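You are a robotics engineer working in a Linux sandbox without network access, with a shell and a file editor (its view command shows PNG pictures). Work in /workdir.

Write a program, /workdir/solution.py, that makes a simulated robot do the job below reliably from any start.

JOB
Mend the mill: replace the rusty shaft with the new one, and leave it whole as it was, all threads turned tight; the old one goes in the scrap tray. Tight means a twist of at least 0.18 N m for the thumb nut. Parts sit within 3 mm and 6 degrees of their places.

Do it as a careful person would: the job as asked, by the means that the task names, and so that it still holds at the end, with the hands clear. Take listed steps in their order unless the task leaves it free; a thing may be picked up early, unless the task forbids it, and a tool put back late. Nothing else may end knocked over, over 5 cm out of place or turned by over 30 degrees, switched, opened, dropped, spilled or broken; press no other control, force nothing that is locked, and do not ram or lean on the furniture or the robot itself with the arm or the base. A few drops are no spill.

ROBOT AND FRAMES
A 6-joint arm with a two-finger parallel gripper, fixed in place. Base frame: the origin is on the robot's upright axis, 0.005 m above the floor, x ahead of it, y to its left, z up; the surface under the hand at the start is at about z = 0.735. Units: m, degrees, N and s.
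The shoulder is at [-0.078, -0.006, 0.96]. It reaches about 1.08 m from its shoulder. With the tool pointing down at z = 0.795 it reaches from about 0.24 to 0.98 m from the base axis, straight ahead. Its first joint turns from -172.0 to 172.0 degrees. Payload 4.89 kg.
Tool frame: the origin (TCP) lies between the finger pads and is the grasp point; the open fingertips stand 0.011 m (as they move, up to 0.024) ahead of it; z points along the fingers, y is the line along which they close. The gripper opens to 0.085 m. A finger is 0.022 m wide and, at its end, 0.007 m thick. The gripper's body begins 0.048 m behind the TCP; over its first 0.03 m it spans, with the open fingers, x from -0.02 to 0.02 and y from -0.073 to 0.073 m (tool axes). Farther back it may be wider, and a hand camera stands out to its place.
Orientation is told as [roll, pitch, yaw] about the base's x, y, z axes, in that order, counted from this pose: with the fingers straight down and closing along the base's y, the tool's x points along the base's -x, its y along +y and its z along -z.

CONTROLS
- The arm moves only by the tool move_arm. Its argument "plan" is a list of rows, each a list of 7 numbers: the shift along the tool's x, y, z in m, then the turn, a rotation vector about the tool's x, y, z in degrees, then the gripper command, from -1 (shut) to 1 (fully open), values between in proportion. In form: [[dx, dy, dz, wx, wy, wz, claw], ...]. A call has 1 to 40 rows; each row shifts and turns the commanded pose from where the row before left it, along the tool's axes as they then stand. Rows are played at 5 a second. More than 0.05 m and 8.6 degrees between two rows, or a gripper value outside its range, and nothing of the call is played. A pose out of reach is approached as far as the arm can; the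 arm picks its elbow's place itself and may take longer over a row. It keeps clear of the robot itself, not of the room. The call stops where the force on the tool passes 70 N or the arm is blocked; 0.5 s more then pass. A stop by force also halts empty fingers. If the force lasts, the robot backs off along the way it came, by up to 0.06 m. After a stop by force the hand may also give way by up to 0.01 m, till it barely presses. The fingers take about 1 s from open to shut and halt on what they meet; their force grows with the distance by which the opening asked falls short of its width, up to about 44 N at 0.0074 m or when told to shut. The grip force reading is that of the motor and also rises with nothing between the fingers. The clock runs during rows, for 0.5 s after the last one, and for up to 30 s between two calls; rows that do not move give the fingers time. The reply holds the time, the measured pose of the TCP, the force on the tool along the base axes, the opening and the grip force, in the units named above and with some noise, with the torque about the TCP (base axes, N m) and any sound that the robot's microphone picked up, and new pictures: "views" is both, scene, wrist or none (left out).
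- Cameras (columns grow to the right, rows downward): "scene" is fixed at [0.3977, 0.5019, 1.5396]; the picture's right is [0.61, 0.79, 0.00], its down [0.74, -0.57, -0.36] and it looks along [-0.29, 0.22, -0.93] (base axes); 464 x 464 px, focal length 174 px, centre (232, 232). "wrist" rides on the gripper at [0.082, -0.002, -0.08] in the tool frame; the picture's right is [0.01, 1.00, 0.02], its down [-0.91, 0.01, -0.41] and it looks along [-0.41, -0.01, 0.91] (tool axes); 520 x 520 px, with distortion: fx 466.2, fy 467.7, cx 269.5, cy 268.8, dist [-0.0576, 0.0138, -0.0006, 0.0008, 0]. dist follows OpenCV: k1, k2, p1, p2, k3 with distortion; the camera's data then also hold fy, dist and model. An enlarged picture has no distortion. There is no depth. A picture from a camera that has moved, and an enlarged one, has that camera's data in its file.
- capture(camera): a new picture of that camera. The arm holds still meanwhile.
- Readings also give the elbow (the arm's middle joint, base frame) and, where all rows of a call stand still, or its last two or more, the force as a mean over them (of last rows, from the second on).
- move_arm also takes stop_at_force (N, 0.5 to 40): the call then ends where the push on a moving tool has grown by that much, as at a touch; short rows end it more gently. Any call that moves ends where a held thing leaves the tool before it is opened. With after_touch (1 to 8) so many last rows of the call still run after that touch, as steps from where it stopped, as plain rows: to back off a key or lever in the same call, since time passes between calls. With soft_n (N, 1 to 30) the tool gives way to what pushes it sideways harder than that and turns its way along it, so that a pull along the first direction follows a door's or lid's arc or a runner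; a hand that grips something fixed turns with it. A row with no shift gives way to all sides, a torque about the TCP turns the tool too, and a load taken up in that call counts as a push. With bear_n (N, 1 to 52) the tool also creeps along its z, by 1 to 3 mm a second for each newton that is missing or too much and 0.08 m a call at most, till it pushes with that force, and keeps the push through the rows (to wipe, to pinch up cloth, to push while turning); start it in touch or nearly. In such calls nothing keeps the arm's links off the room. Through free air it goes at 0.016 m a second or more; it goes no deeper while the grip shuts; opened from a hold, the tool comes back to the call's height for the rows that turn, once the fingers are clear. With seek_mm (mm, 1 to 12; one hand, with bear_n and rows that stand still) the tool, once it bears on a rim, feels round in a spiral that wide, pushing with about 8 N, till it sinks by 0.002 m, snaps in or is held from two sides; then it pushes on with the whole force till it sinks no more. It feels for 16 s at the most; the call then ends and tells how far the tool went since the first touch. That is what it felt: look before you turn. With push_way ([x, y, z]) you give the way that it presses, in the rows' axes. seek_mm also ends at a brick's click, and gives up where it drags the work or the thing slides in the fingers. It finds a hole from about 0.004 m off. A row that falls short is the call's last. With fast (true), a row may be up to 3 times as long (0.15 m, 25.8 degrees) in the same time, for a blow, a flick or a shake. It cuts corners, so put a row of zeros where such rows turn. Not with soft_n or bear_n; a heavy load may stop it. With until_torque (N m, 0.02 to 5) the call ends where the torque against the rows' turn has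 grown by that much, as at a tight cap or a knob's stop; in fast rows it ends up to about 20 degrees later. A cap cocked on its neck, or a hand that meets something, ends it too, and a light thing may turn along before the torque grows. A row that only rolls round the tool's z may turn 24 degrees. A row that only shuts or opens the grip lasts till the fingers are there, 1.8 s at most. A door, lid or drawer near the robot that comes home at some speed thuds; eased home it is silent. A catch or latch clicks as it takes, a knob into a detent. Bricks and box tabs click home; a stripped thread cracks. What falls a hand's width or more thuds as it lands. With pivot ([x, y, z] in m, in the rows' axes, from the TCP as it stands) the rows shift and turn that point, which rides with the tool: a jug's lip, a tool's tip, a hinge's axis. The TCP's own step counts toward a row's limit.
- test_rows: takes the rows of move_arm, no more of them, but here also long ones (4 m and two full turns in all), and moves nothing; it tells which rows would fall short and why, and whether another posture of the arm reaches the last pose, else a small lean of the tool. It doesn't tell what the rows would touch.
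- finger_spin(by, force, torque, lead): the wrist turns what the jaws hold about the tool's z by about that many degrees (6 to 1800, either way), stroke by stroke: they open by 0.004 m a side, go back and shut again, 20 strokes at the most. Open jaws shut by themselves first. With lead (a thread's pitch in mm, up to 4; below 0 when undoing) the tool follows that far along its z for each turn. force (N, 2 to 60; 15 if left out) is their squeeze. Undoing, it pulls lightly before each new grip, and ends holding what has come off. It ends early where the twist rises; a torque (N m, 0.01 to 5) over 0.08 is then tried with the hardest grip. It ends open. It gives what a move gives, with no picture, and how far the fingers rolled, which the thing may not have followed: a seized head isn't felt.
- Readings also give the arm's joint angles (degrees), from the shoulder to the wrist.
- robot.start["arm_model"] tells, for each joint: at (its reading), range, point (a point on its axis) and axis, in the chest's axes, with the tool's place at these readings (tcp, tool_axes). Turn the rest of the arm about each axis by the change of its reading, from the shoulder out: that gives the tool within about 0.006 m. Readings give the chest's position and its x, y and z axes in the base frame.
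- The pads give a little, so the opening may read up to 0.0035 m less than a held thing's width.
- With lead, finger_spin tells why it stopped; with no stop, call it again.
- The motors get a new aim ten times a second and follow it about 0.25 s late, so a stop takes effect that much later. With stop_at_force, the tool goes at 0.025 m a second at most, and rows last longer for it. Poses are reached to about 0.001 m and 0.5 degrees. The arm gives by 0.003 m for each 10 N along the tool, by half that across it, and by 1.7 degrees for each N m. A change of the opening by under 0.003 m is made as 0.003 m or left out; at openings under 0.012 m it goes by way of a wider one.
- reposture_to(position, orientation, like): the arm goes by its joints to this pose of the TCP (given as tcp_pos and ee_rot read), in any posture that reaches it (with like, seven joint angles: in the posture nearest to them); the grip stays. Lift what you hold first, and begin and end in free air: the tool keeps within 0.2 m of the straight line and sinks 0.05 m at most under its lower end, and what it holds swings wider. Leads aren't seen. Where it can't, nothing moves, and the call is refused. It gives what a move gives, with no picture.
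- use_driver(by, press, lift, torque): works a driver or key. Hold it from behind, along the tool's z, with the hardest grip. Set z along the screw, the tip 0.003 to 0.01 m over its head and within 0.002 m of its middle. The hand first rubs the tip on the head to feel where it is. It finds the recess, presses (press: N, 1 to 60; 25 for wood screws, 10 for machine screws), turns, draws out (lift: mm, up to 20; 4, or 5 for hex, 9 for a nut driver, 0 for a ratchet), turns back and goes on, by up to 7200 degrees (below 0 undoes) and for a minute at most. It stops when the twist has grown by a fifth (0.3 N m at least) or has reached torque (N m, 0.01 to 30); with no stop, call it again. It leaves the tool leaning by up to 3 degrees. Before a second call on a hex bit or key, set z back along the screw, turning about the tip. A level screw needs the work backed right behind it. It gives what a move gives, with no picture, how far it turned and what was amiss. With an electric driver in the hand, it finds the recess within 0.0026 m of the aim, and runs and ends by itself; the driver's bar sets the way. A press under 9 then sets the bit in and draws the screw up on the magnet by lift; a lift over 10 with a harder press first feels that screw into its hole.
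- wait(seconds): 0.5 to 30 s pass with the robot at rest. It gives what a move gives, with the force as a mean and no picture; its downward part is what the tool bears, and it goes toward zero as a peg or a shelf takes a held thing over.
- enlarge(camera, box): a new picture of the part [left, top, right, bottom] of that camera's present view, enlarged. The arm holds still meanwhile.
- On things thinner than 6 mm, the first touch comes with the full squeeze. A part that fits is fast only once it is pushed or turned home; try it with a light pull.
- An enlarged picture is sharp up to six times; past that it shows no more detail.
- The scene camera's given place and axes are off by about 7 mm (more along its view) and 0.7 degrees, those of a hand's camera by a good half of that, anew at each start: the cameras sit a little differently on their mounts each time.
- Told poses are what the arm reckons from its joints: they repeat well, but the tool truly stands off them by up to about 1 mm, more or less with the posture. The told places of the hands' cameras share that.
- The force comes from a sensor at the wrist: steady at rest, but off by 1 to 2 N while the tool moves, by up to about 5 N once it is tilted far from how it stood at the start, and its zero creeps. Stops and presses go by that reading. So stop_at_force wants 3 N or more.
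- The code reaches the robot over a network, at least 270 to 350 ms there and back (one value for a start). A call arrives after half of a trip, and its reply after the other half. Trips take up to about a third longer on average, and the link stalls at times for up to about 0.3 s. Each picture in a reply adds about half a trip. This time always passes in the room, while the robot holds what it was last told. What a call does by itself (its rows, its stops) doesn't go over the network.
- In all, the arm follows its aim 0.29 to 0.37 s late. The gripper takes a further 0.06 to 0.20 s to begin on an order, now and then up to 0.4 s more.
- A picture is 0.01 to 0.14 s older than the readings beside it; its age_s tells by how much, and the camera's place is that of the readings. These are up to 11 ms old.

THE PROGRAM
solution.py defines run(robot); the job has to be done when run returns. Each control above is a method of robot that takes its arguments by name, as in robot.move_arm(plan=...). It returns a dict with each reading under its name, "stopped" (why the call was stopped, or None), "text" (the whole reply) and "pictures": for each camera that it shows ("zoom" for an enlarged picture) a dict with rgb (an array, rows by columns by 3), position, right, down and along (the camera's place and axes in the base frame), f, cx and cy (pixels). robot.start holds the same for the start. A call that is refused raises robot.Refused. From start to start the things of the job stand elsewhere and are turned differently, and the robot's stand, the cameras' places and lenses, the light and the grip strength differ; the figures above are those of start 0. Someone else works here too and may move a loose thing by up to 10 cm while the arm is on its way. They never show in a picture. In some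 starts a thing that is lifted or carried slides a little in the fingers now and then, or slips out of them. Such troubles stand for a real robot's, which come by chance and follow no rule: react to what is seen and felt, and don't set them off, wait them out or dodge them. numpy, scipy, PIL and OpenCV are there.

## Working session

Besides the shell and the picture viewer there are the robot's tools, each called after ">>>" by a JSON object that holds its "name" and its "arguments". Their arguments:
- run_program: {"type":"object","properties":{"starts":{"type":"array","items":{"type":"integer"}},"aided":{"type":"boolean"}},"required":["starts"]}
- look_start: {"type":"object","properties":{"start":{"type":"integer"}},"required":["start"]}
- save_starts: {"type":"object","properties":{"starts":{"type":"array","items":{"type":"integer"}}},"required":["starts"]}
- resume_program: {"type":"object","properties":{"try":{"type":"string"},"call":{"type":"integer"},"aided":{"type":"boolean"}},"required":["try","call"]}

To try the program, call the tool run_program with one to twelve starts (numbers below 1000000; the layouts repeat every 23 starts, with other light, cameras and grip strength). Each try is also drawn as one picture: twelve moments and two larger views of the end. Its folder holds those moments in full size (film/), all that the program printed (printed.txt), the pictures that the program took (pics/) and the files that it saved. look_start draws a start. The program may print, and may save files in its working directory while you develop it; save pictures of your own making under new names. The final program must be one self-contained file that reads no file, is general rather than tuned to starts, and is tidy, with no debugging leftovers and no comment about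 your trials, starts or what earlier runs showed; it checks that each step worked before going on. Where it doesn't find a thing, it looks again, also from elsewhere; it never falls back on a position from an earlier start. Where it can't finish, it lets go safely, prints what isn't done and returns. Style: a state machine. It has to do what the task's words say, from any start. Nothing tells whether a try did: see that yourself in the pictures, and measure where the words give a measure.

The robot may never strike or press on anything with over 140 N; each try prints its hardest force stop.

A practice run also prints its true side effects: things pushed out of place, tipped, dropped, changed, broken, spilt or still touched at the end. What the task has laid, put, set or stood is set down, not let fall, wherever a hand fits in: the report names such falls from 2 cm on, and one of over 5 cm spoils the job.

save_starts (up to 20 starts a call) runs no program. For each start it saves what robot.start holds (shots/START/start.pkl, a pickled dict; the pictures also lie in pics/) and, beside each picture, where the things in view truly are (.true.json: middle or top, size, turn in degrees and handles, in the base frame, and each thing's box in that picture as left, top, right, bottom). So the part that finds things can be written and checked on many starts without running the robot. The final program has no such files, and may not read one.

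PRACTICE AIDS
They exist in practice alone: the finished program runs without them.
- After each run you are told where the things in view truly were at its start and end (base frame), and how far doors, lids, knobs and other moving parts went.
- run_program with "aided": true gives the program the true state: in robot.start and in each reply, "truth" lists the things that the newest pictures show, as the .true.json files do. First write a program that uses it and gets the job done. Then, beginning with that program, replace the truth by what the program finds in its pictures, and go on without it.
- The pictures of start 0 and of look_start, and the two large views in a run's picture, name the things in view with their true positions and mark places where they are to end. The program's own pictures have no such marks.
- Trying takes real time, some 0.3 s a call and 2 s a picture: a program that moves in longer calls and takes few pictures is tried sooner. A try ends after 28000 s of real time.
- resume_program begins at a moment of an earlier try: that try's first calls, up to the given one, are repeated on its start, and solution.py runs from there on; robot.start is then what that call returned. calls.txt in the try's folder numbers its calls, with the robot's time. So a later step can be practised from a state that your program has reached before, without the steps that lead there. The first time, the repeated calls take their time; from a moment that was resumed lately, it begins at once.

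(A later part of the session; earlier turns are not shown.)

```bash
cd /workdir && cat src/80_job.py
```

```text
# --------------------------------------------------------------------------------------- job

TABLE_GUESS = 0.735   # the table's rough height (m)
PITCH = 0.88          # the studs' thread (mm)
THREAD = 0.005        # how far over its seat a nut takes the thread (m)
STROKE = 330.0        # how far the wrist turns a nut in one grip (degrees)
SNUG = 0.11           # the twist at which a nut has met the bar (N m)
TIGHT = 0.28          # the twist that the nuts are done up to (N m)


class State(Enum):
    FIND_MILL = auto()
    SURVEY = auto()
    CHOOSE = auto()
    LOCATE = auto()
    GRASP = auto()
    MAKE_ROOM = auto()
    PUSH = auto()
    UNSCREW = auto()
    LIFT = auto()
    PARK = auto()
    SCRAP = auto()
    SEAT = auto()
    PRESS = auto()
    SCREW = auto()
    TIGHTEN = auto()
    INSPECT = auto()
    RECOVER = auto()
    GIVE_UP = auto()
    WITHDRAW = auto()
    DONE = auto()


class Hopeless(Exception):
    """The job can't be finished."""


class Job:
    """The state machine. Each state is the method of its name and returns the next state."""

    def __init__(self, robot):
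        self.robot, self.arm = robot, Arm(robot)
        self.bench = None
        self.views = []           # of the table, before anything was moved
        self.part = None          # the part being worked on
        self.goal = None          # the state that takes it where it is to go
        self.hold = None          # the grasp on it
        self.grip = None          # its pose in the tool frame while it is held
        self.target = None        # where it enters the mill
        self.threaded = set()     # the nuts that are on their threads
        self.tight = False        # whether they have been done up
        self.pressed = False      # whether the crank has been felt to be home
        self.buried = False       # whether a stray part has to be uncovered
        self.shunned = []         # poses of the hand that have not worked out
        self.tries = Counter()

    def run(self):
        state = State.FIND_MILL
        state = restore(self, state)  #DEV
        while state is not State.DONE:
            log(state.name, self.part.name if self.part else "", "t", self.arm.reply["time_s"], "call", self.robot.calls); checkpoint(self, state)  #DEV
            try:
                state = getattr(self, state.name.lower())()
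            except (Trouble, Hopeless, self.robot.Refused) as trouble:
                print(f"{state.name.lower()}: {trouble}")
                log("!! TROUBLE", repr(trouble))  #DEV
                if state in (State.GIVE_UP, State.WITHDRAW):
                    state = State.WITHDRAW if state is State.GIVE_UP else State.DONE
                elif isinstance(trouble, Hopeless) or not self.bench:
                    state = State.GIVE_UP
                else:
                    state = State.RECOVER

    def attempt(self, what, limit):
        self.tries[what] += 1
        if self.tries[what] > limit:
            raise Hopeless(f"could not {what}")

    # finding the mill and what lies about it

    def find_mill(self):
        """Sweeps the camera over the table, and faces each green patch that may be the mill."""
        arm = self.arm
        first = arm.polar(arm.pose)[0]
        for bearing in sorted(range(-100, 101, 25), key=lambda angle: abs(angle - first)):
            spots = self.green_spots(self.sweep_to(bearing, 8))
            if spots:
                distance = np.hypot(*(spots[0] - arm.shoulder)[:2])
                lean = np.degrees(np.arctan2(distance - 0.47, 0.4)) - 24
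                guess = self.spot_mill(self.sweep_to(np.clip(arm.bearing(spots[0]), -100, 100), lean))
                if guess is not None and self.measure_mill(guess):
                    self.threaded = set(self.nuts())
                    return State.SURVEY
        raise Hopeless("the mill is nowhere to be seen")

    def sweep_to(self, bearing, lean):
        above_base = shift(*self.arm.shoulder[:2], TABLE_GUESS + 0.4)
        return self.swing_to(above_base @ turn(z=bearing) @ shift(0.55) @ down(0, lean))

    def swing_to(self, pose):
        for step in self.arm.arc(pose)[1:]:
            self.arm.line(self.arm.within_reach(step), 0.048)
        self.views.append(self.arm.jaws(self.arm.OPEN).glance())
        return self.views[-1]

    def green_spots(self, view):
        centre = np.append(self.arm.shoulder[:2], TABLE_GUESS + 0.074)
        return list(itertools.islice(blobs([view], green, 0.13, centre, 1.05, [], surround=2), 3))

    def spot_mill(self, view):
        """The mill's rough pose, found by its green plate, or None."""
        poses = [scaled(shift(*spot[:2], TABLE_GUESS) @ turn(z=yaw), MM)
                 for spot in self.green_spots(view) for yaw in range(0, 180, 5)]
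        found = []
        for pose, flip in itertools.product(best_shifts([view], FRAME, poses, [], 0.045, 5), (0, 180)):
            start = scaled(pose, 1 / MM) @ turn(z=flip)
            x, _ = fit([view], lambda x, _: whole_mill(scaled(start @ nudge(x), MM * (1 + x[6]))),
                       [0.01, 0.01, 0.005, 0, 0, 4, 0.04], blur=(8, 6, 4, 3, 2, 2))
            bodies = whole_mill(scaled(start @ nudge(x), MM * (1 + x[6])))
            found.append((sum(odds([view], *body, bodies)[0] for body in bodies), start @ nudge(x)))
        score, pose = max(found, key=lambda item: item[0], default=(0, None))
        log("   mill odds", round(score))  #DEV
        return pose if score > 100 else None

    def measure_mill(self, guess):
        """Fits the mill's pose and size and the camera's mount to views from several sides."""
        arm, heart = self.arm, guess[:3, 3] + 0.12 * UP
        bearing = arm.bearing(heart)
        for distance, swing, lean in ((0.26, -75, 0), (0.27, 0, 35), (0.24, 0, 0), (0.26, 75, 0)):
            self.swing_to(shift(z=0.02 * (lean > 0)) @ arm.viewpoint(heart, distance, bearing + swing, lean))
        for side in (0.12, -0.16):
            target = guess[:3, 3] + apply(turn(z=bearing), [-0.1, side, 0])
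            self.swing_to(arm.viewpoint(target, 0.5, arm.bearing(target), 0))

        def model(x, view):
            view.remount(nudge(x[7:]))
            return whole_mill(scaled(guess @ nudge(x), MM * (1 + x[6])))

        views, found = self.views[-7:], []
        spread = np.array([0.02, 0.02, 0.02, 0, 0, 3, 0.04, 0.005, 0.004, 0.008, 0.6, 0.6, 0.6])
        ray = (heart - views[0].eye) @ guess[:3, :3]
        for height in (-0.012, 0.004, 0.02):
            x = np.append(ray * height / ray[2], np.zeros(10))
            x, _ = fit(views, model, np.append(spread[:6], spread[6:] / 5), blur=(16, 12, 9, 7), start=x)
            found.append(fit(views, model, spread, blur=(6, 5, 4, 3, 2, 1.5, 1), start=x))
        x, support = fit(views, lambda x, view: model(x, view) + view.hand(), spread,
                         blur=(1.5, 1, 1), start=max(found, key=lambda item: item[1])[0])
        log("   mill", round(support, 2), (guess @ nudge(x))[:3, 3], heading((guess @ nudge(x))[:, 0]), "k", x[6], "mount", x[7:10] * 1000, x[10:], "moved", x[:3] * 1000)  #DEV
        if support < 0.53:
            return False
        arm.mount = nudge(x[7:])
        for view in self.views:
            view.remount(arm.mount)
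        self.bench = Bench(arm, guess @ nudge(x), MM * (1 + x[6]))
        return True

    def survey(self):
        bench, shaft = self.bench, self.bench.new_shaft
        if not (bench.find_tray(self.views, 0.6) or bench.hunt_tray()):
            raise Hopeless("the scrap tray is nowhere to be seen")
        bench.find_block(self.views)
        for score, pose in bench.search_table(shaft, self.views, 0.4)[:1]:
            if score > 150:
                shaft.pose, shaft.place = pose, Place.TABLE
        if shaft.place is Place.UNKNOWN and not bench.hunt(shaft):
            raise Hopeless("the new shaft is nowhere to be seen")
        return State.CHOOSE

    # the order of work

    def nuts(self):
        return [part for part in self.bench.parts if part.kind is NUT_KIND]

    def stack(self):
        """The parts of the mended mill, from the bottom up."""
        return [self.bench.new_shaft, *self.bench.parts[1:]]

    def strays(self):
        return [part for part in self.bench.parts if part.place in (Place.ASTRAY, Place.UNKNOWN)]

    def choose(self):
        """Picks the next part and where it goes. Parts over a stray one come off first."""
        rusty = self.bench.parts[0]
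        seated = [part for part in [rusty, *self.stack()] if part.place is Place.MILL]
        missing = [part for part in self.stack() if part.place is not Place.MILL]
        if self.buried:
            self.buried = False
            self.part, self.goal = seated[-1], State.PARK
        elif self.strays():
            self.part = self.strays()[-1]
            its_turn = rusty.place is Place.TRAY and self.part is missing[0]
            self.goal = State.SEAT if its_turn else State.PARK
        elif rusty.place is not Place.TRAY:
            self.part, self.goal = seated[-1] if rusty in seated else rusty, State.PARK
        elif len(self.threaded) == 2 and not self.tight:
            return State.TIGHTEN
        elif missing:
            self.part, self.goal = missing[0], State.SEAT
        else:
            return State.INSPECT if self.pressed else State.PRESS
        if self.part is rusty:
            self.goal = State.SCRAP
        return State.LOCATE

    def dig_out(self, complaint):
        """A part near the mill that can't be seen or reached may lie under others in it."""
        if self.bench.parts[1].place is not Place.MILL or apart(self.part.pose, self.bench.mill) > 0.2:
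            raise Hopeless(complaint)
        print(complaint)
        self.buried = True
        return State.CHOOSE

    def locate(self):
        """With the hand still empty, looks at where the part is to go and at the part."""
        bench, part = self.bench, self.part
        self.attempt(f"pick up the {part.name}", 14)
        if self.goal is State.SCRAP and not bench.hunt_tray():
            raise Hopeless("the scrap tray is nowhere to be seen")
        if part.place is not Place.MILL:
            if not (part.place in LOOSE and bench.confirm(part) or bench.hunt(part)):
                return self.dig_out(f"the {part.name} is nowhere to be seen")
            if self.goal is State.SCRAP and bench.in_tray(part):
                part.place = Place.TRAY
            elif part.misfit(part.pose) < 1 and part.kind is not NUT_KIND:
                part.place = Place.MILL
            if part.place is {State.PARK: Place.TABLE, State.SCRAP: Place.TRAY, State.SEAT: Place.MILL}[self.goal]:
                return State.CHOOSE
        if part.kind in ON_SHAFT and part.over_seat(part.pose):
            self.goal = State.PARK
        if self.goal is State.SEAT:
            self.target = self.way_in(part)
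        return State.GRASP

    def way_in(self, part):
        """The part's seat, moved over to the shaft's square end if the part is threaded on that."""
        bench, shaft = self.bench, self.bench.new_shaft
        if part.kind not in ON_SHAFT:
            return part.seat
        end = Thing("square end", Kind(SQUARE_END), shaft.size, shaft.seat, Place.MILL)
        views, bodies = [], bench.bodies(shaft)
        for swing in (-35, 35):
            bench.view(end.middle(), 0.17, swing, 5)
            views.append(self.arm.zoom(end.middle(), 0.04))
        poses = [end.body(shaft.seat @ turn(z=yaw))[1] for yaw in range(-45, 45, 5)]
        start = scaled(best_shifts(views, SQUARE_END, poses, bodies, 0.0036, 1)[0], 1 / end.size)
        x, support = fit(views, lambda x, _: [end.body(start @ nudge(x))],
                         [0.001, 0.001, 0.0005, 0, 0, 4], bodies, (3, 2, 2, 1.5))
        off = inv(shaft.seat) @ start @ nudge(x)
        log("   square", round(support, 2), off[:3, 3] * 1000, heading(off[:, 0])); truth(self, shaft, start @ nudge(x)); show(views, [end.body(start @ nudge(x))], "square")  #DEV
        if support < 0.35:
            raise Trouble("the shaft's end is not where it should be")
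        twist = wrap(heading(off[:, 0]), 90) if part.kind is CRANK_KIND else 0
        return at(bench.mill, part.seat[:3, 3]) @ shift(*off[:2, 3]) @ turn(z=twist)

    # taking a part

    def plan_grasp(self, part, pose, holds):
        """The easiest of the holds on a part: its cost, the hold, and the pose as the hold has it.

        A round part can be taken from any side, but is kept the way round it was where that is easy.
        """
        bench, kind, options = self.bench, part.kind, []
        loose = bench.bodies(part, LOOSE)
        bodies = loose if part.over_seat(pose) else bench.bodies(part)
        spins = [0] if kind.period else range(0, 360, 15)
        if not kind.period and part.over_seat(pose):
            pose, spins = pose @ turn(z=-heading((inv(part.seat) @ pose)[:, 0])), [0]
        elif not kind.period and 5 < tilt(pose) < 175:
            pose = pose @ turn(z=heading(pose[2, :2]))
        for rank, hold in enumerate(holds):
            tool, gap = hold.tool(part.size), hold.gap * MM
            cost = 0.4 * rank
            if hold not in kind.grasps:
                cost += 25 if hold.tip and self.goal is not State.SCRAP else 5
            elif self.goal is State.SEAT and part is self.part:
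                cost += bench.strain(self.target @ tool, gap, loose)
            for spin in spins:
                taken = pose @ turn(z=spin)
                turned = spin != 0 and part is not bench.new_shaft
                hand = taken @ tool
                failed = sum(apart(hand, bad) < 0.015 and np.linalg.norm(rotvec(inv(hand) @ bad)) < angle
                             for bad in self.shunned for angle in (8, 40))
                extra = bench.strain(hand, gap, bodies) + 1.5 * turned + 10 * abs(hand[2, 1]) + 2 * failed
                options.append((cost + extra, hold, taken))
        return min(options, key=lambda option: option[0])

    def make_room(self):
        """Frees a part that the hand can't get at: of its neighbour, of the mill, or by a push."""
        bench, part = self.bench, self.part
        self.attempt(f"get the hand to the {part.name}", 8)
        self.tries[part, "bump"] = 0
        near = [(-gap_to(part.skin(), [other.body()]).min(), other) for other in self.stack()
                if other is not part and other.place in LOOSE]
        for closeness, other in best_first(near)[:1]:
            if closeness > -0.04 and not bench.confirm(other):
                bench.hunt(other)
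                return State.CHOOSE
            if closeness > -0.04 and self.plan_grasp(other, other.pose, other.kind.holds)[0] < 10:
                self.part, self.goal = other, State.PARK
                return State.GRASP
        if part.skin()[:, 2].min() > bench.table + 0.04:
            return self.dig_out(f"the hand can't get at the {part.name}")
        return State.PUSH

    def push(self):
        """Pushes the part across the table with the shut fingers."""
< truncated lines 307-433 >
...(room, bench.bare([view], bodies, False)[1])
        front = 2 * part.seat[:3, 3] - centre - apply(turn(z=arm.bearing(centre)), [0.14, 0, 0])
        spots = grid[::3, ::3][room[::3, ::3] > 0.04]
        ways = np.linspace(centre, spots, 12)[:-1] + 0.005 * UP
        passing = gap_to(ways.reshape(-1, 3), bench.bodies(part, LOOSE)).reshape(11, -1).min(axis=0)
        spots = spots[np.argsort(np.linalg.norm((spots - front) @ bench.mill[:3, :2] * [1, 1.5], axis=1)
                                 + 0.1 * (passing < 0.05))]
        yaw = arm.bearing(front) + 30 if hold in part.kind.righting else heading(arm.pose[:, 1]) - 90
        next_holds = part.kind.grasps + [other for other in part.kind.righting if not other.tip]
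        for margin, spot in itertools.product((0.04, 0.02), spots):
            pose = part.resting(turn(z=yaw) @ turn(y=hold.tip) @ turn(z=-hold.yaw), spot)
            skin, tool = part.skin(pose), pose @ inv(self.grip)
            cells = np.round((skin - grid[0, 0])[:, :2] / bench.CELL).astype(int).clip(0, len(room) - 1)
            if (room[cells[:, 0], cells[:, 1]].min() > 0.75 * margin and gap_to(skin, bodies).min() > margin
                    and bench.can_go_down(tool) and all(apart(tool, bad) > 0.05 for bad in self.shunned)
                    and gap_to(apply(tool, hand_points(hold.gap * MM)), bodies).min() > 0.6 * margin
                    and not (abs(hold.tip) > 60 and self.plan_grasp(part, pose, next_holds)[0] > 10)):
                yield pose

    def park(self):
        """Carries the part over a bare spot, sees that it is still bare, and sets the part down."""
        part, views, last = self.part, [], None
        for _ in range(4):
            pose = next(self.parking(part, views), last)
            if pose is None:
                raise Hopeless(f"there is no room to put the {part.name} down")
            log("   spot", pose[:3, 3])  #DEV
            if last is not None and apart(pose, last) < 0.04:
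                break
            views, last = views + [self.carry(pose)], pose
        self.set_down(pose, Place.TABLE if tilt(pose) < 5 else Place.ASTRAY)
        return State.CHOOSE

    def bed_in_tray(self):
        """How the held shaft can best be laid in the tray."""
        bench, shaft, tray = self.bench, self.part, self.bench.tray
        options = []
        for askew, end, side in itertools.product((0, 12, -12), (0, 180), (1, -1)):
            lying = turn(y=side * shaft.kind.rests[0][1]) @ turn(z=-self.hold.yaw)
            pose = shaft.resting(turn(z=heading(tray.pose[:, 0]) + askew + end) @ lying,
                                 tray.pose[:3, 3] + 0.003 * UP)
            tool = shift(z=0.008) @ pose @ inv(self.grip)
            options.append((bench.strain(tool, self.hold.gap * MM, bench.bodies(tray)) + abs(askew) / 30, pose))
        cost, pose = min(options, key=lambda option: option[0])
        if np.isinf(cost):
            raise Hopeless("the hand can't get at the scrap tray")
        return pose

    def scrap(self):
        """Carries the shaft over the tray, sees that the tray is still there, and lays the shaft in."""
        bench, bed = self.bench, self.bed_in_tray()
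        self.attempt("lay the rusty shaft in the tray", 6)
        view = self.carry(bed)
        log("   tray belief", round(bench.belief(bench.tray, bench.tray.pose, [view]))); show([view], [bench.tray.body()], "traycheck")  #DEV
        if bench.belief(bench.tray, bench.tray.pose, [view]) < -15:
            return State.PARK
        self.set_down(bed, Place.ASTRAY)
        self.check_scrap()
        return State.CHOOSE

    def check_scrap(self):
        """Looks whether the rusty shaft lies in the tray."""
        bench, shaft = self.bench, self.bench.parts[0]
        shaft.place = Place.ASTRAY
        views = bench.look_closely(shaft, shaft.pose)
        if bench.follow_tray(views) and bench.confirm(shaft, views) and bench.in_tray(shaft):
            shaft.place = Place.TRAY
        return shaft.place is Place.TRAY

    def push_to(self, pose, slack):
        """Feels the held part down to a pose, seeking its hole where it catches."""
        arm = self.arm
        goal = (pose @ inv(self.grip))[2, 3]
        for reach in (3, 3, 5, None):
            if not arm.lower(goal - 0.003) or arm.pose[2, 3] < goal + slack:
                log("   down", round((arm.pose[2, 3] - goal) * 1000, 1))  #DEV
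                return True
            log("   CAUGHT", round((arm.pose[2, 3] - goal) * 1000, 1))  #DEV
            if reach is None or self.part.kind is HOPPER_KIND:
                return False
            arm.pause(3).play(bear_n=6, seek_mm=reach)
            log("   seek", arm.reply.get("the tool went since the first touch"), arm.reply["time_s"])  #DEV
            arm.aim = arm.pose
            arm.rise(0.002).pause(1).play()
            arm.aim = arm.pose

    def seat(self):
        arm, bench, part, target = self.arm, self.bench, self.part, self.target
        self.attempt(f"seat the {part.name}", 9)
        self.pressed = False
        entry, slack = part.kind.entry * part.size, min(0.006, part.kind.catch * part.size / 2)
        self.carry(target)
        self.descend(target, entry + 0.012)
        self.see_grip()
        self.steer(shift(z=entry + 0.005) @ target).pause().play()
        arm.trim()
        if part.kind is BAR_KIND:
            seated = self.push_to(shift(z=entry - 0.007) @ target, 0.002)
            if seated:
                self.steer(shift(z=entry - 0.01) @ part.seat).pause().play()
                seated = self.push_to(part.seat, slack)
        else:
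            seated = self.push_to(shift(z=THREAD * (part.kind is NUT_KIND)) @ target, slack)
        if not seated:
            arm.rise(entry, 0.005).play()
            return State.SEAT if self.tries[f"seat the {part.name}"] % 3 else State.PARK
        if part.kind is NUT_KIND:
            return State.SCREW
        if part.kind is CRANK_KIND:
            self.steer(at(bench.mill, (arm.pose @ self.grip)[:3, 3])).pause().play()
        view = self.release(Place.ASTRAY)
        if bench.sits_right(part, [view]) or bench.sits_right(part, bench.look_closely(part, part.seat)):
            part.pose, part.place = part.seat, Place.MILL
        return State.CHOOSE

    def press(self):
        """Presses the crank's hub home with the fingertips. One that stays high comes off again."""
        arm, bench, crank = self.arm, self.bench, self.bench.parts[-1]
        tools = [at(bench.mill, crank.seat[:3, 3]) @ hold.tool(crank.size) for hold in HUB_PRESSES]
        tool = min(tools, key=lambda pose: abs(arm.polar(pose)[2]))
        bench.travel(shift(z=0.015) @ tool, jaws=HUB_PRESSES[0].gap * MM).pause().play()
        arm.trim()
        self.pressed = any(arm.lower(tool[2, 3] - 0.004, force) and arm.pose[2, 3] < tool[2, 3] + 0.0014
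                           for force in (4, 10))
        high = arm.pose[2, 3] - tool[2, 3]
        log("   pressed", self.pressed, round(high * 1000, 1))  #DEV
        arm.rise(0.009, 0.003).rise(0.02).play()
        if self.pressed:
            return State.CHOOSE
        self.attempt("press the crank home", 2)
        self.part, self.goal, crank.pose = crank, State.PARK, shift(z=max(0.0, high)) @ crank.seat
        return State.GRASP

    # the nuts

    def nut_tool(self, nut, height):
        """The tool's pose for turning a nut that stands at a height over its seat."""
        return shift(z=height) @ nut.seat @ NUT_KIND.grasps[0].tool(nut.size)

    def regrip_nut(self, wrist):
        """Opens, rolls the wrist to an angle and shuts on the nut again."""
        arm, hold = self.arm, NUT_KIND.grasps[0]
        arm.jaws(hold.gap * MM).roll(wrist - arm.wrist).pause().jaws(0).play()
        if abs(arm.width - hold.width * self.bench.size) > 0.003:
            raise Trouble("there is no nut between the fingers")

    def turn_nut(self, angle, **stop):
        """Turns the nut by one stroke of the wrist; tells whether its twist stopped that."""
        self.regrip_nut(-angle / 2)
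        return self.arm.roll(angle, PITCH * MM * angle / 360).play(**stop)

    def on_thread(self):
        """Pulls lightly on the gripped nut; tells whether its thread holds it."""
        arm = self.arm
        arm.pause(3).play()
        z, force = arm.pose[2, 3], arm.reply["mean force"][2]
        arm.rise(0.004, 0.002).pause(4).play()
        risen, pull = arm.pose[2, 3] - z, force - arm.reply["mean force"][2]
        log("   pull", round(risen * 1000, 1), round(pull, 1), force, "err", round((z - arm.aim[2, 3] + .004) * 1000, 1))  #DEV
        arm.rise(-0.004).play()
        return pull > 3 and risen < 0.003

    def unscrew(self):
        arm, nut = self.arm, self.part
        self.tight = False
        for stroke in range(12):
            self.turn_nut(-STROKE)
            if stroke >= 3 and not self.on_thread():
                self.threaded.discard(nut)
                nut.pose = shift(z=THREAD) @ nut.seat
                arm.jaws(self.hold.gap * MM).line(at(arm.aim, self.nut_tool(nut, THREAD)[:3, 3]))
                self.regrip_nut(0)
                nut.pose = at(arm.pose @ inv(self.hold.tool(nut.size)), nut.pose[:3, 3])
                return State.LIFT
        raise Trouble(f"the {nut.name} does not come off")

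    def screw(self):
        """Starts the nut on its thread and runs it down to a little short of the bar."""
        arm, nut = self.arm, self.part
        nut.pose, nut.place, arm.held_width = shift(z=THREAD) @ nut.seat, Place.ASTRAY, None
        arm.jaws(self.hold.gap * MM).line(self.nut_tool(nut, THREAD)).pause().play()
        arm.trim()
        self.regrip_nut(-75)
        arm.roll(150, 0.001).play()
        for _ in range(5):
            stopped = self.turn_nut(STROKE, until_torque=SNUG)
            log("   run", stopped, arm.reply["torque"], arm.reply["wrist_force"], arm.pose[2, 3])  #DEV
            if stopped:
                break
        if not self.on_thread():
            raise Trouble(f"the {nut.name} has not taken its thread")
        self.threaded.add(nut)
        nut.pose, nut.place = nut.seat, Place.MILL
        self.leave_nut()
        return State.CHOOSE

    def nut_gap(self, nut):
        """How far a nut is seen to stand over its seat."""
        bench, middle = self.bench, nut.middle(nut.seat)
        bench.view(middle, 0.2, 0, 30)
        view = self.arm.zoom(middle, 0.05)
        seen = bench.refine(nut, shift(z=0.001) @ nut.seat, [view], (1e-4, 1e-4, 0.002, 0, 0, 0),
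                            blur=(5, 3, 2, 1.5))
        log("   gap", nut.name, round((seen[2, 3] - nut.seat[2, 3]) * 1000, 2)); truth(self, nut, seen); show([view], [nut.body(seen)], "gap")  #DEV
        return seen[2, 3] - nut.seat[2, 3]

    def to_nut(self, nut):
        arm, tool = self.arm, self.nut_tool(nut, 0.0005)
        self.bench.travel(shift(z=0.015) @ tool, jaws=NUT_KIND.grasps[0].gap * MM).pause().play()
        arm.trim()
        if arm.lower(tool[2, 3], 5.0, 0.004) and arm.pose[2, 3] > tool[2, 3] + 0.002:
            raise Trouble(f"the fingers met something on their way to the {nut.name}")

    def leave_nut(self):
        self.arm.jaws(NUT_KIND.grasps[0].gap * MM).pause(1).rise(0.02).roll(-self.arm.wrist).play()

    def tighten(self):
        """Brings the nuts down in turn, so that the bar stays level, until neither gives."""
        arm, nuts = self.arm, self.nuts()
        self.attempt("tighten the nuts", 4)
        lead = (self.nut_gap(nuts[0]) - self.nut_gap(nuts[1])) / (PITCH * MM) * 360
        angle, firm, snug = min(abs(lead) + 70, STROKE), 0, False
        for nut in (nuts if lead > 0 else nuts[::-1]) * 12:
            self.to_nut(nut)
            if snug:
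                firm = firm + 1 if arm.spin(100, PITCH, TIGHT) else 0
            else:
                snug = self.turn_nut(angle, until_torque=SNUG)
                log("   snug", nut.name, snug, round(arm.wrist + angle / 2), arm.reply["torque"], arm.reply["wrist_force"])  #DEV
                angle = 140
            self.leave_nut()
            if firm == 4:
                self.tight = True
                return State.CHOOSE
        raise Trouble("the nuts do not come tight")

    # ending

    def inspect(self):
        """Looks the mill and the tray over once more."""
        bench, crank = self.bench, self.bench.parts[-1]
        self.attempt("get everything to stay in its place", 3)
        views = [bench.view(bench.mill[:3, 3] + 0.13 * UP, 0.25, swing, 20) for swing in (-45, 0, 45)]
        askew = [part for part in bench.parts[2:] if not bench.sits_right(part, views)]
        if askew == [crank]:
            crank.place = Place.ASTRAY
            return State.CHOOSE
        if not self.check_scrap():
            return State.CHOOSE
        for part in askew:
            print(f"Not done: the {part.name} does not look to be in its place.")
        if not askew:
            print("The mill is mended and the rusty shaft lies in the scrap tray.")
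        return State.WITHDRAW

    def recover(self):
        """Backs off. A part still held is put down; a lost one will be looked for."""
        arm, part = self.arm, self.part
        self.attempt("get over its troubles", 25)
        arm.halt()
        if arm.held_width:
            self.shunned.append(arm.pose)
            arm.line(arm.within_reach(shift(z=0.03) @ arm.aim), 0.005).play(stop_at_force=25)
            return State.SCRAP if self.goal is State.SCRAP else State.PARK
        if part and part.place is Place.HAND:
            part.pose, part.place = between(part.pose, arm.pose @ self.grip, 0.7), Place.UNKNOWN
            fallen(self)  #DEV
        elif arm.claw == -1:
            arm.jaws(arm.width + 0.008).pause(1)
        arm.line(arm.within_reach(shift(z=0.04) @ arm.aim), 0.01).play()
        return State.CHOOSE

    def give_up(self):
        """Sets down what is held, and says what is left undone."""
        bench, self.arm.rows = self.bench, []
        undone = ["the mill was not found"] if not bench else [
            f"the {part.name} is not in the mill" for part in self.stack() if part.place is not Place.MILL]
        if bench and bench.parts[0].place is not Place.TRAY:
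            undone.append("the rusty shaft is not in the scrap tray")
        if bench and not self.tight:
            undone.append("the nuts have not been tightened")
        print("Not done: " + "; ".join(undone or ["the last check"]) + ".")
        if self.arm.held_width:
            self.park()
        return State.WITHDRAW

    def withdraw(self):
        arm = self.arm
        arm.halt()
        if arm.held_width:
            arm.lower(self.bench.table)
            self.release(Place.ASTRAY)
        elif arm.claw == -1:
            arm.jaws(arm.width + 0.008)
        arm.rise(max(0.0, TABLE_GUESS + 0.33 - arm.aim[2, 3]), 0.02).pause().play()
        return State.DONE


def run(robot):
    robot = Spy(robot)  #DEV
    Job(robot).run()
```

```bash
cd /workdir && sed -n 300,440p src/80_job.py
```

```text
                return State.GRASP
        if part.skin()[:, 2].min() > bench.table + 0.04:
            return self.dig_out(f"the hand can't get at the {part.name}")
        return State.PUSH

    def push(self):
        """Pushes the part across the table with the shut fingers."""
        arm, part = self.arm, self.part
        cost, start, end = min(self.bench.pushes(part), key=lambda option: option[0])
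        log("   push", round(cost, 2), start[:3, 3], end[:3, 3], round(tilt(start)))  #DEV
        if np.isinf(cost):
            raise Hopeless(f"the hand can't get at the {part.name}")
        self.bench.travel(shift(z=0.05) @ start, jaws=0).pause().play()
        if not arm.lower(start[2, 3], 5.0, 0.004) or arm.pose[2, 3] < start[2, 3] + 0.002:
            arm.line(end, 0.005).play(stop_at_force=10)
            part.pose, part.place = shift(*0.7 * (arm.pose - start)[:2, 3]) @ part.pose, Place.UNKNOWN
        arm.halt()
        arm.line(between(arm.aim, start, 0.1)).rise(0.05, 0.01).play()
        return State.CHOOSE

    def grasp(self):
        arm, bench, part = self.arm, self.bench, self.part
        holds = part.kind.grasps if part.over_seat(part.pose) else part.kind.holds
        cost, self.hold, pose = self.plan_grasp(part, part.pose, holds)
        tool, gap = self.hold.tool(part.size), self.hold.gap * MM
        log("   plan", round(cost, 2), tuple(self.hold), "rel yaw", round(self.arm.polar(pose @ tool)[2]))  #DEV
        if np.isinf(cost) or part.place in LOOSE and self.tries[part, "bump"] >= 2:
            return State.MAKE_ROOM
        before = tool @ shift(z=-self.hold.slide * MM)
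        tips = apply(pose @ before, hand_points(gap)[:6])[:, 2].min()
        hover = max(0.045, part.skin()[:, 2].max() + 0.02 - tips)
        self.shunned.append(pose @ tool)
        view = bench.travel(shift(z=hover) @ pose @ before, jaws=gap).look()
        score, seen = bench.best_of(part, [pose], [view], 0.002 if part.over_seat(pose) else 0.006)[0]
        log("   seen", round(score), round(bench.belief(part, pose, [view])), (seen - pose)[:3, 3] * 1000, rotvec(inv(pose) @ seen)); truth(self, part, seen); show([view], [part.body(seen)], "seen", bench.bodies(part))  #DEV
        if part.place in LOOSE and (score < 10 or score > bench.belief(part, pose, [view]) + 40):
            return State.LOCATE
        part.pose = seen if part.place is Place.MILL and part.kind.period and score > 15 else pose
        arm.line(shift(z=hover - 0.012) @ part.pose @ before).pause().play()
        arm.trim()
        goal = part.pose @ tool
        arm.line(part.pose @ before, 0.004).line(goal, 0.004)
        if arm.play(stop_at_force=5) and arm.pose[2, 3] > goal[2, 3] + 0.002:
            self.tries[part, "bump"] += 1
            raise Trouble(f"the fingers met something on their way to the {part.name}")
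        self.shunned.pop()
        return State.UNSCREW if part.kind is NUT_KIND and part.over_seat(part.pose) else State.LIFT

    def lift(self):
        arm, bench, part = self.arm, self.bench, self.part
        view = arm.jaws(0).look()
        if abs(arm.width - self.hold.width * part.size) > min(0.004, 0.6 * self.hold.width * MM):
            raise Trouble(f"the fingers missed the {part.name}")
        pads = at(turn(z=heading(arm.pose[:, 1]) - 90), arm.pose[:3, 3])
        seen = bench.refine(part, part.pose, [view], (0.00015, 0.001, 0.00015, 0, 0, 2), pads,
                            (5, 3, 2, 1.5, 1))
        log("   gripped", arm.width, (seen - part.pose)[:3, 3] @ pads[:3, :3] * 1000); truth(self, part, seen)  #DEV
        self.grip = inv(arm.pose) @ seen
        clear = part.seat[2, 3] + part.kind.entry * part.size + 0.006 - seen[2, 3]
        height = max(0.012, clear * part.over_seat(part.pose))
        part.place, arm.held_width = Place.HAND, arm.width
        if arm.rise(height, 0.005).play(stop_at_force=15):
            raise Trouble(f"the {part.name} is stuck")
        self.see_grip()
        return self.goal if self.hold in part.kind.grasps or self.goal is State.SCRAP else State.PARK

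    def see_grip(self):
        """Plays the queued rows, and sees whether the part has slid in the fingers."""
        arm, bench, part = self.arm, self.bench, self.part
        view = arm.look()
        held = arm.pose @ self.grip
        pads = arm.pose @ shift(z=finger_reach(arm.width) - 0.008) @ turn(x=90)
        poses = [pads @ turn(z=angle) @ inv(pads) @ held for angle in range(-24, 25, 3)]
        score, seen = bench.best_of(part, poses, [view], 0.011, (0.002, 0.002, 0.0005, 1, 1, 4), pads)[0]
        near = bench.refine(part, held, [view], (0.0001, 0.0001, 0.0001, 0.2, 0.2, 0.2), pads, (2, 1.5))
        gain = score - max(bench.belief(part, pose, [view]) for pose in (held, near))
        moved = np.linalg.norm(view.project(part.skin(seen)) - view.project(part.skin(held)), axis=1)
        log("   grip", round(score), "gain", round(gain), "px", round(np.median(moved), 1), (inv(arm.pose) @ seen - self.grip)[:3, 3] * 1000, rotvec(inv(arm.pose) @ seen @ inv(self.grip)), "w", arm.width, "SLID" * bool(gain > 12 and np.median(moved) > 3))  #DEV
        if gain > 12 and np.median(moved) > 3 and self.hold in part.kind.grasps:
            self.grip = inv(arm.pose) @ seen
        part.pose = arm.pose @ self.grip
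        truth(self, part, part.pose); show([view], [part.body()], "grip", bench.bodies(part))  #DEV
        view.held = [part.body()]
        return view

    def carry(self, pose):
        """Takes the held part to above a pose, and sees how it sits in the fingers."""
        self.bench.carry(pose @ inv(self.grip), self.part.skin(self.grip))
        return self.see_grip()

    def steer(self, pose, step=0.02):
        """Queues a straight move of the held part to a pose."""
        return self.arm.line(pose @ inv(self.grip), step)

    def descend(self, pose, height):
        """Queues the held part's way to right above a pose and down to a height over it."""
        above = shift(z=self.part.pose[2, 3] - pose[2, 3]) @ pose
        self.steer(above).pause(1)
        return self.steer(shift(z=height) @ pose, 0.015)

    def release(self, place):
        """Lets go, draws the hand up, and takes a picture."""
        arm, part = self.arm, self.part
        part.pose, part.place, arm.held_width = arm.pose @ self.grip, place, None
        return arm.jaws(self.hold.gap * MM).pause().rise(0.02, 0.01).rise(0.025).look()

    # putting a part down

    def set_down(self, pose, place):
        """Sets the held part down at a pose, feeling for what it is to rest on."""
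        arm, part = self.arm, self.part
        self.descend(pose, 0.05)
        self.see_grip()
        goal = (pose @ inv(self.grip))[2, 3]
        slack = 0.007 + 0.005 * (self.tries[part, "set down"] + (place is Place.ASTRAY))
        touched = (self.steer(shift(z=0.009) @ pose, 0.005).play(stop_at_force=6)
                   or arm.lower(goal - slack - 0.005))
        log("   set down at", round((arm.pose[2, 3] - goal) * 1000, 1), touched)  #DEV
        if not touched or arm.pose[2, 3] > goal + slack:
            self.tries[part, "set down"] += 1
            raise Trouble(f"the {part.name} does not come to rest where it should")
        self.release(place)

    def parking(self, part, views):
        """Yields poses for the held part on bare table, upright if the hold allows it.

        They begin before the mill, on the side where the part belongs; spots that lie beyond other
        parts come later.
        """
        arm, bench, hold = self.arm, self.bench, self.hold
        bodies, centre = bench.bodies(part), bench.mill[:3, 3]
        grid, room = bench.bare(self.views, whole_mill(scaled(bench.mill, bench.size)), True)
        for view in views:
            room = np.minimum(room, bench.bare([view], bodies, False)[1])
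        front = 2 * part.seat[:3, 3] - centre - apply(turn(z=arm.bearing(centre)), [0.14, 0, 0])
        spots = grid[::3, ::3][room[::3, ::3] > 0.04]
        ways = np.linspace(centre, spots, 12)[:-1] + 0.005 * UP
        passing = gap_to(ways.reshape(-1, 3), bench.bodies(part, LOOSE)).reshape(11, -1).min(axis=0)
        spots = spots[np.argsort(np.linalg.norm((spots - front) @ bench.mill[:3, :2] * [1, 1.5], axis=1)
                                 + 0.1 * (passing < 0.05))]
        yaw = arm.bearing(front) + 30 if hold in part.kind.righting else heading(arm.pose[:, 1]) - 90
```

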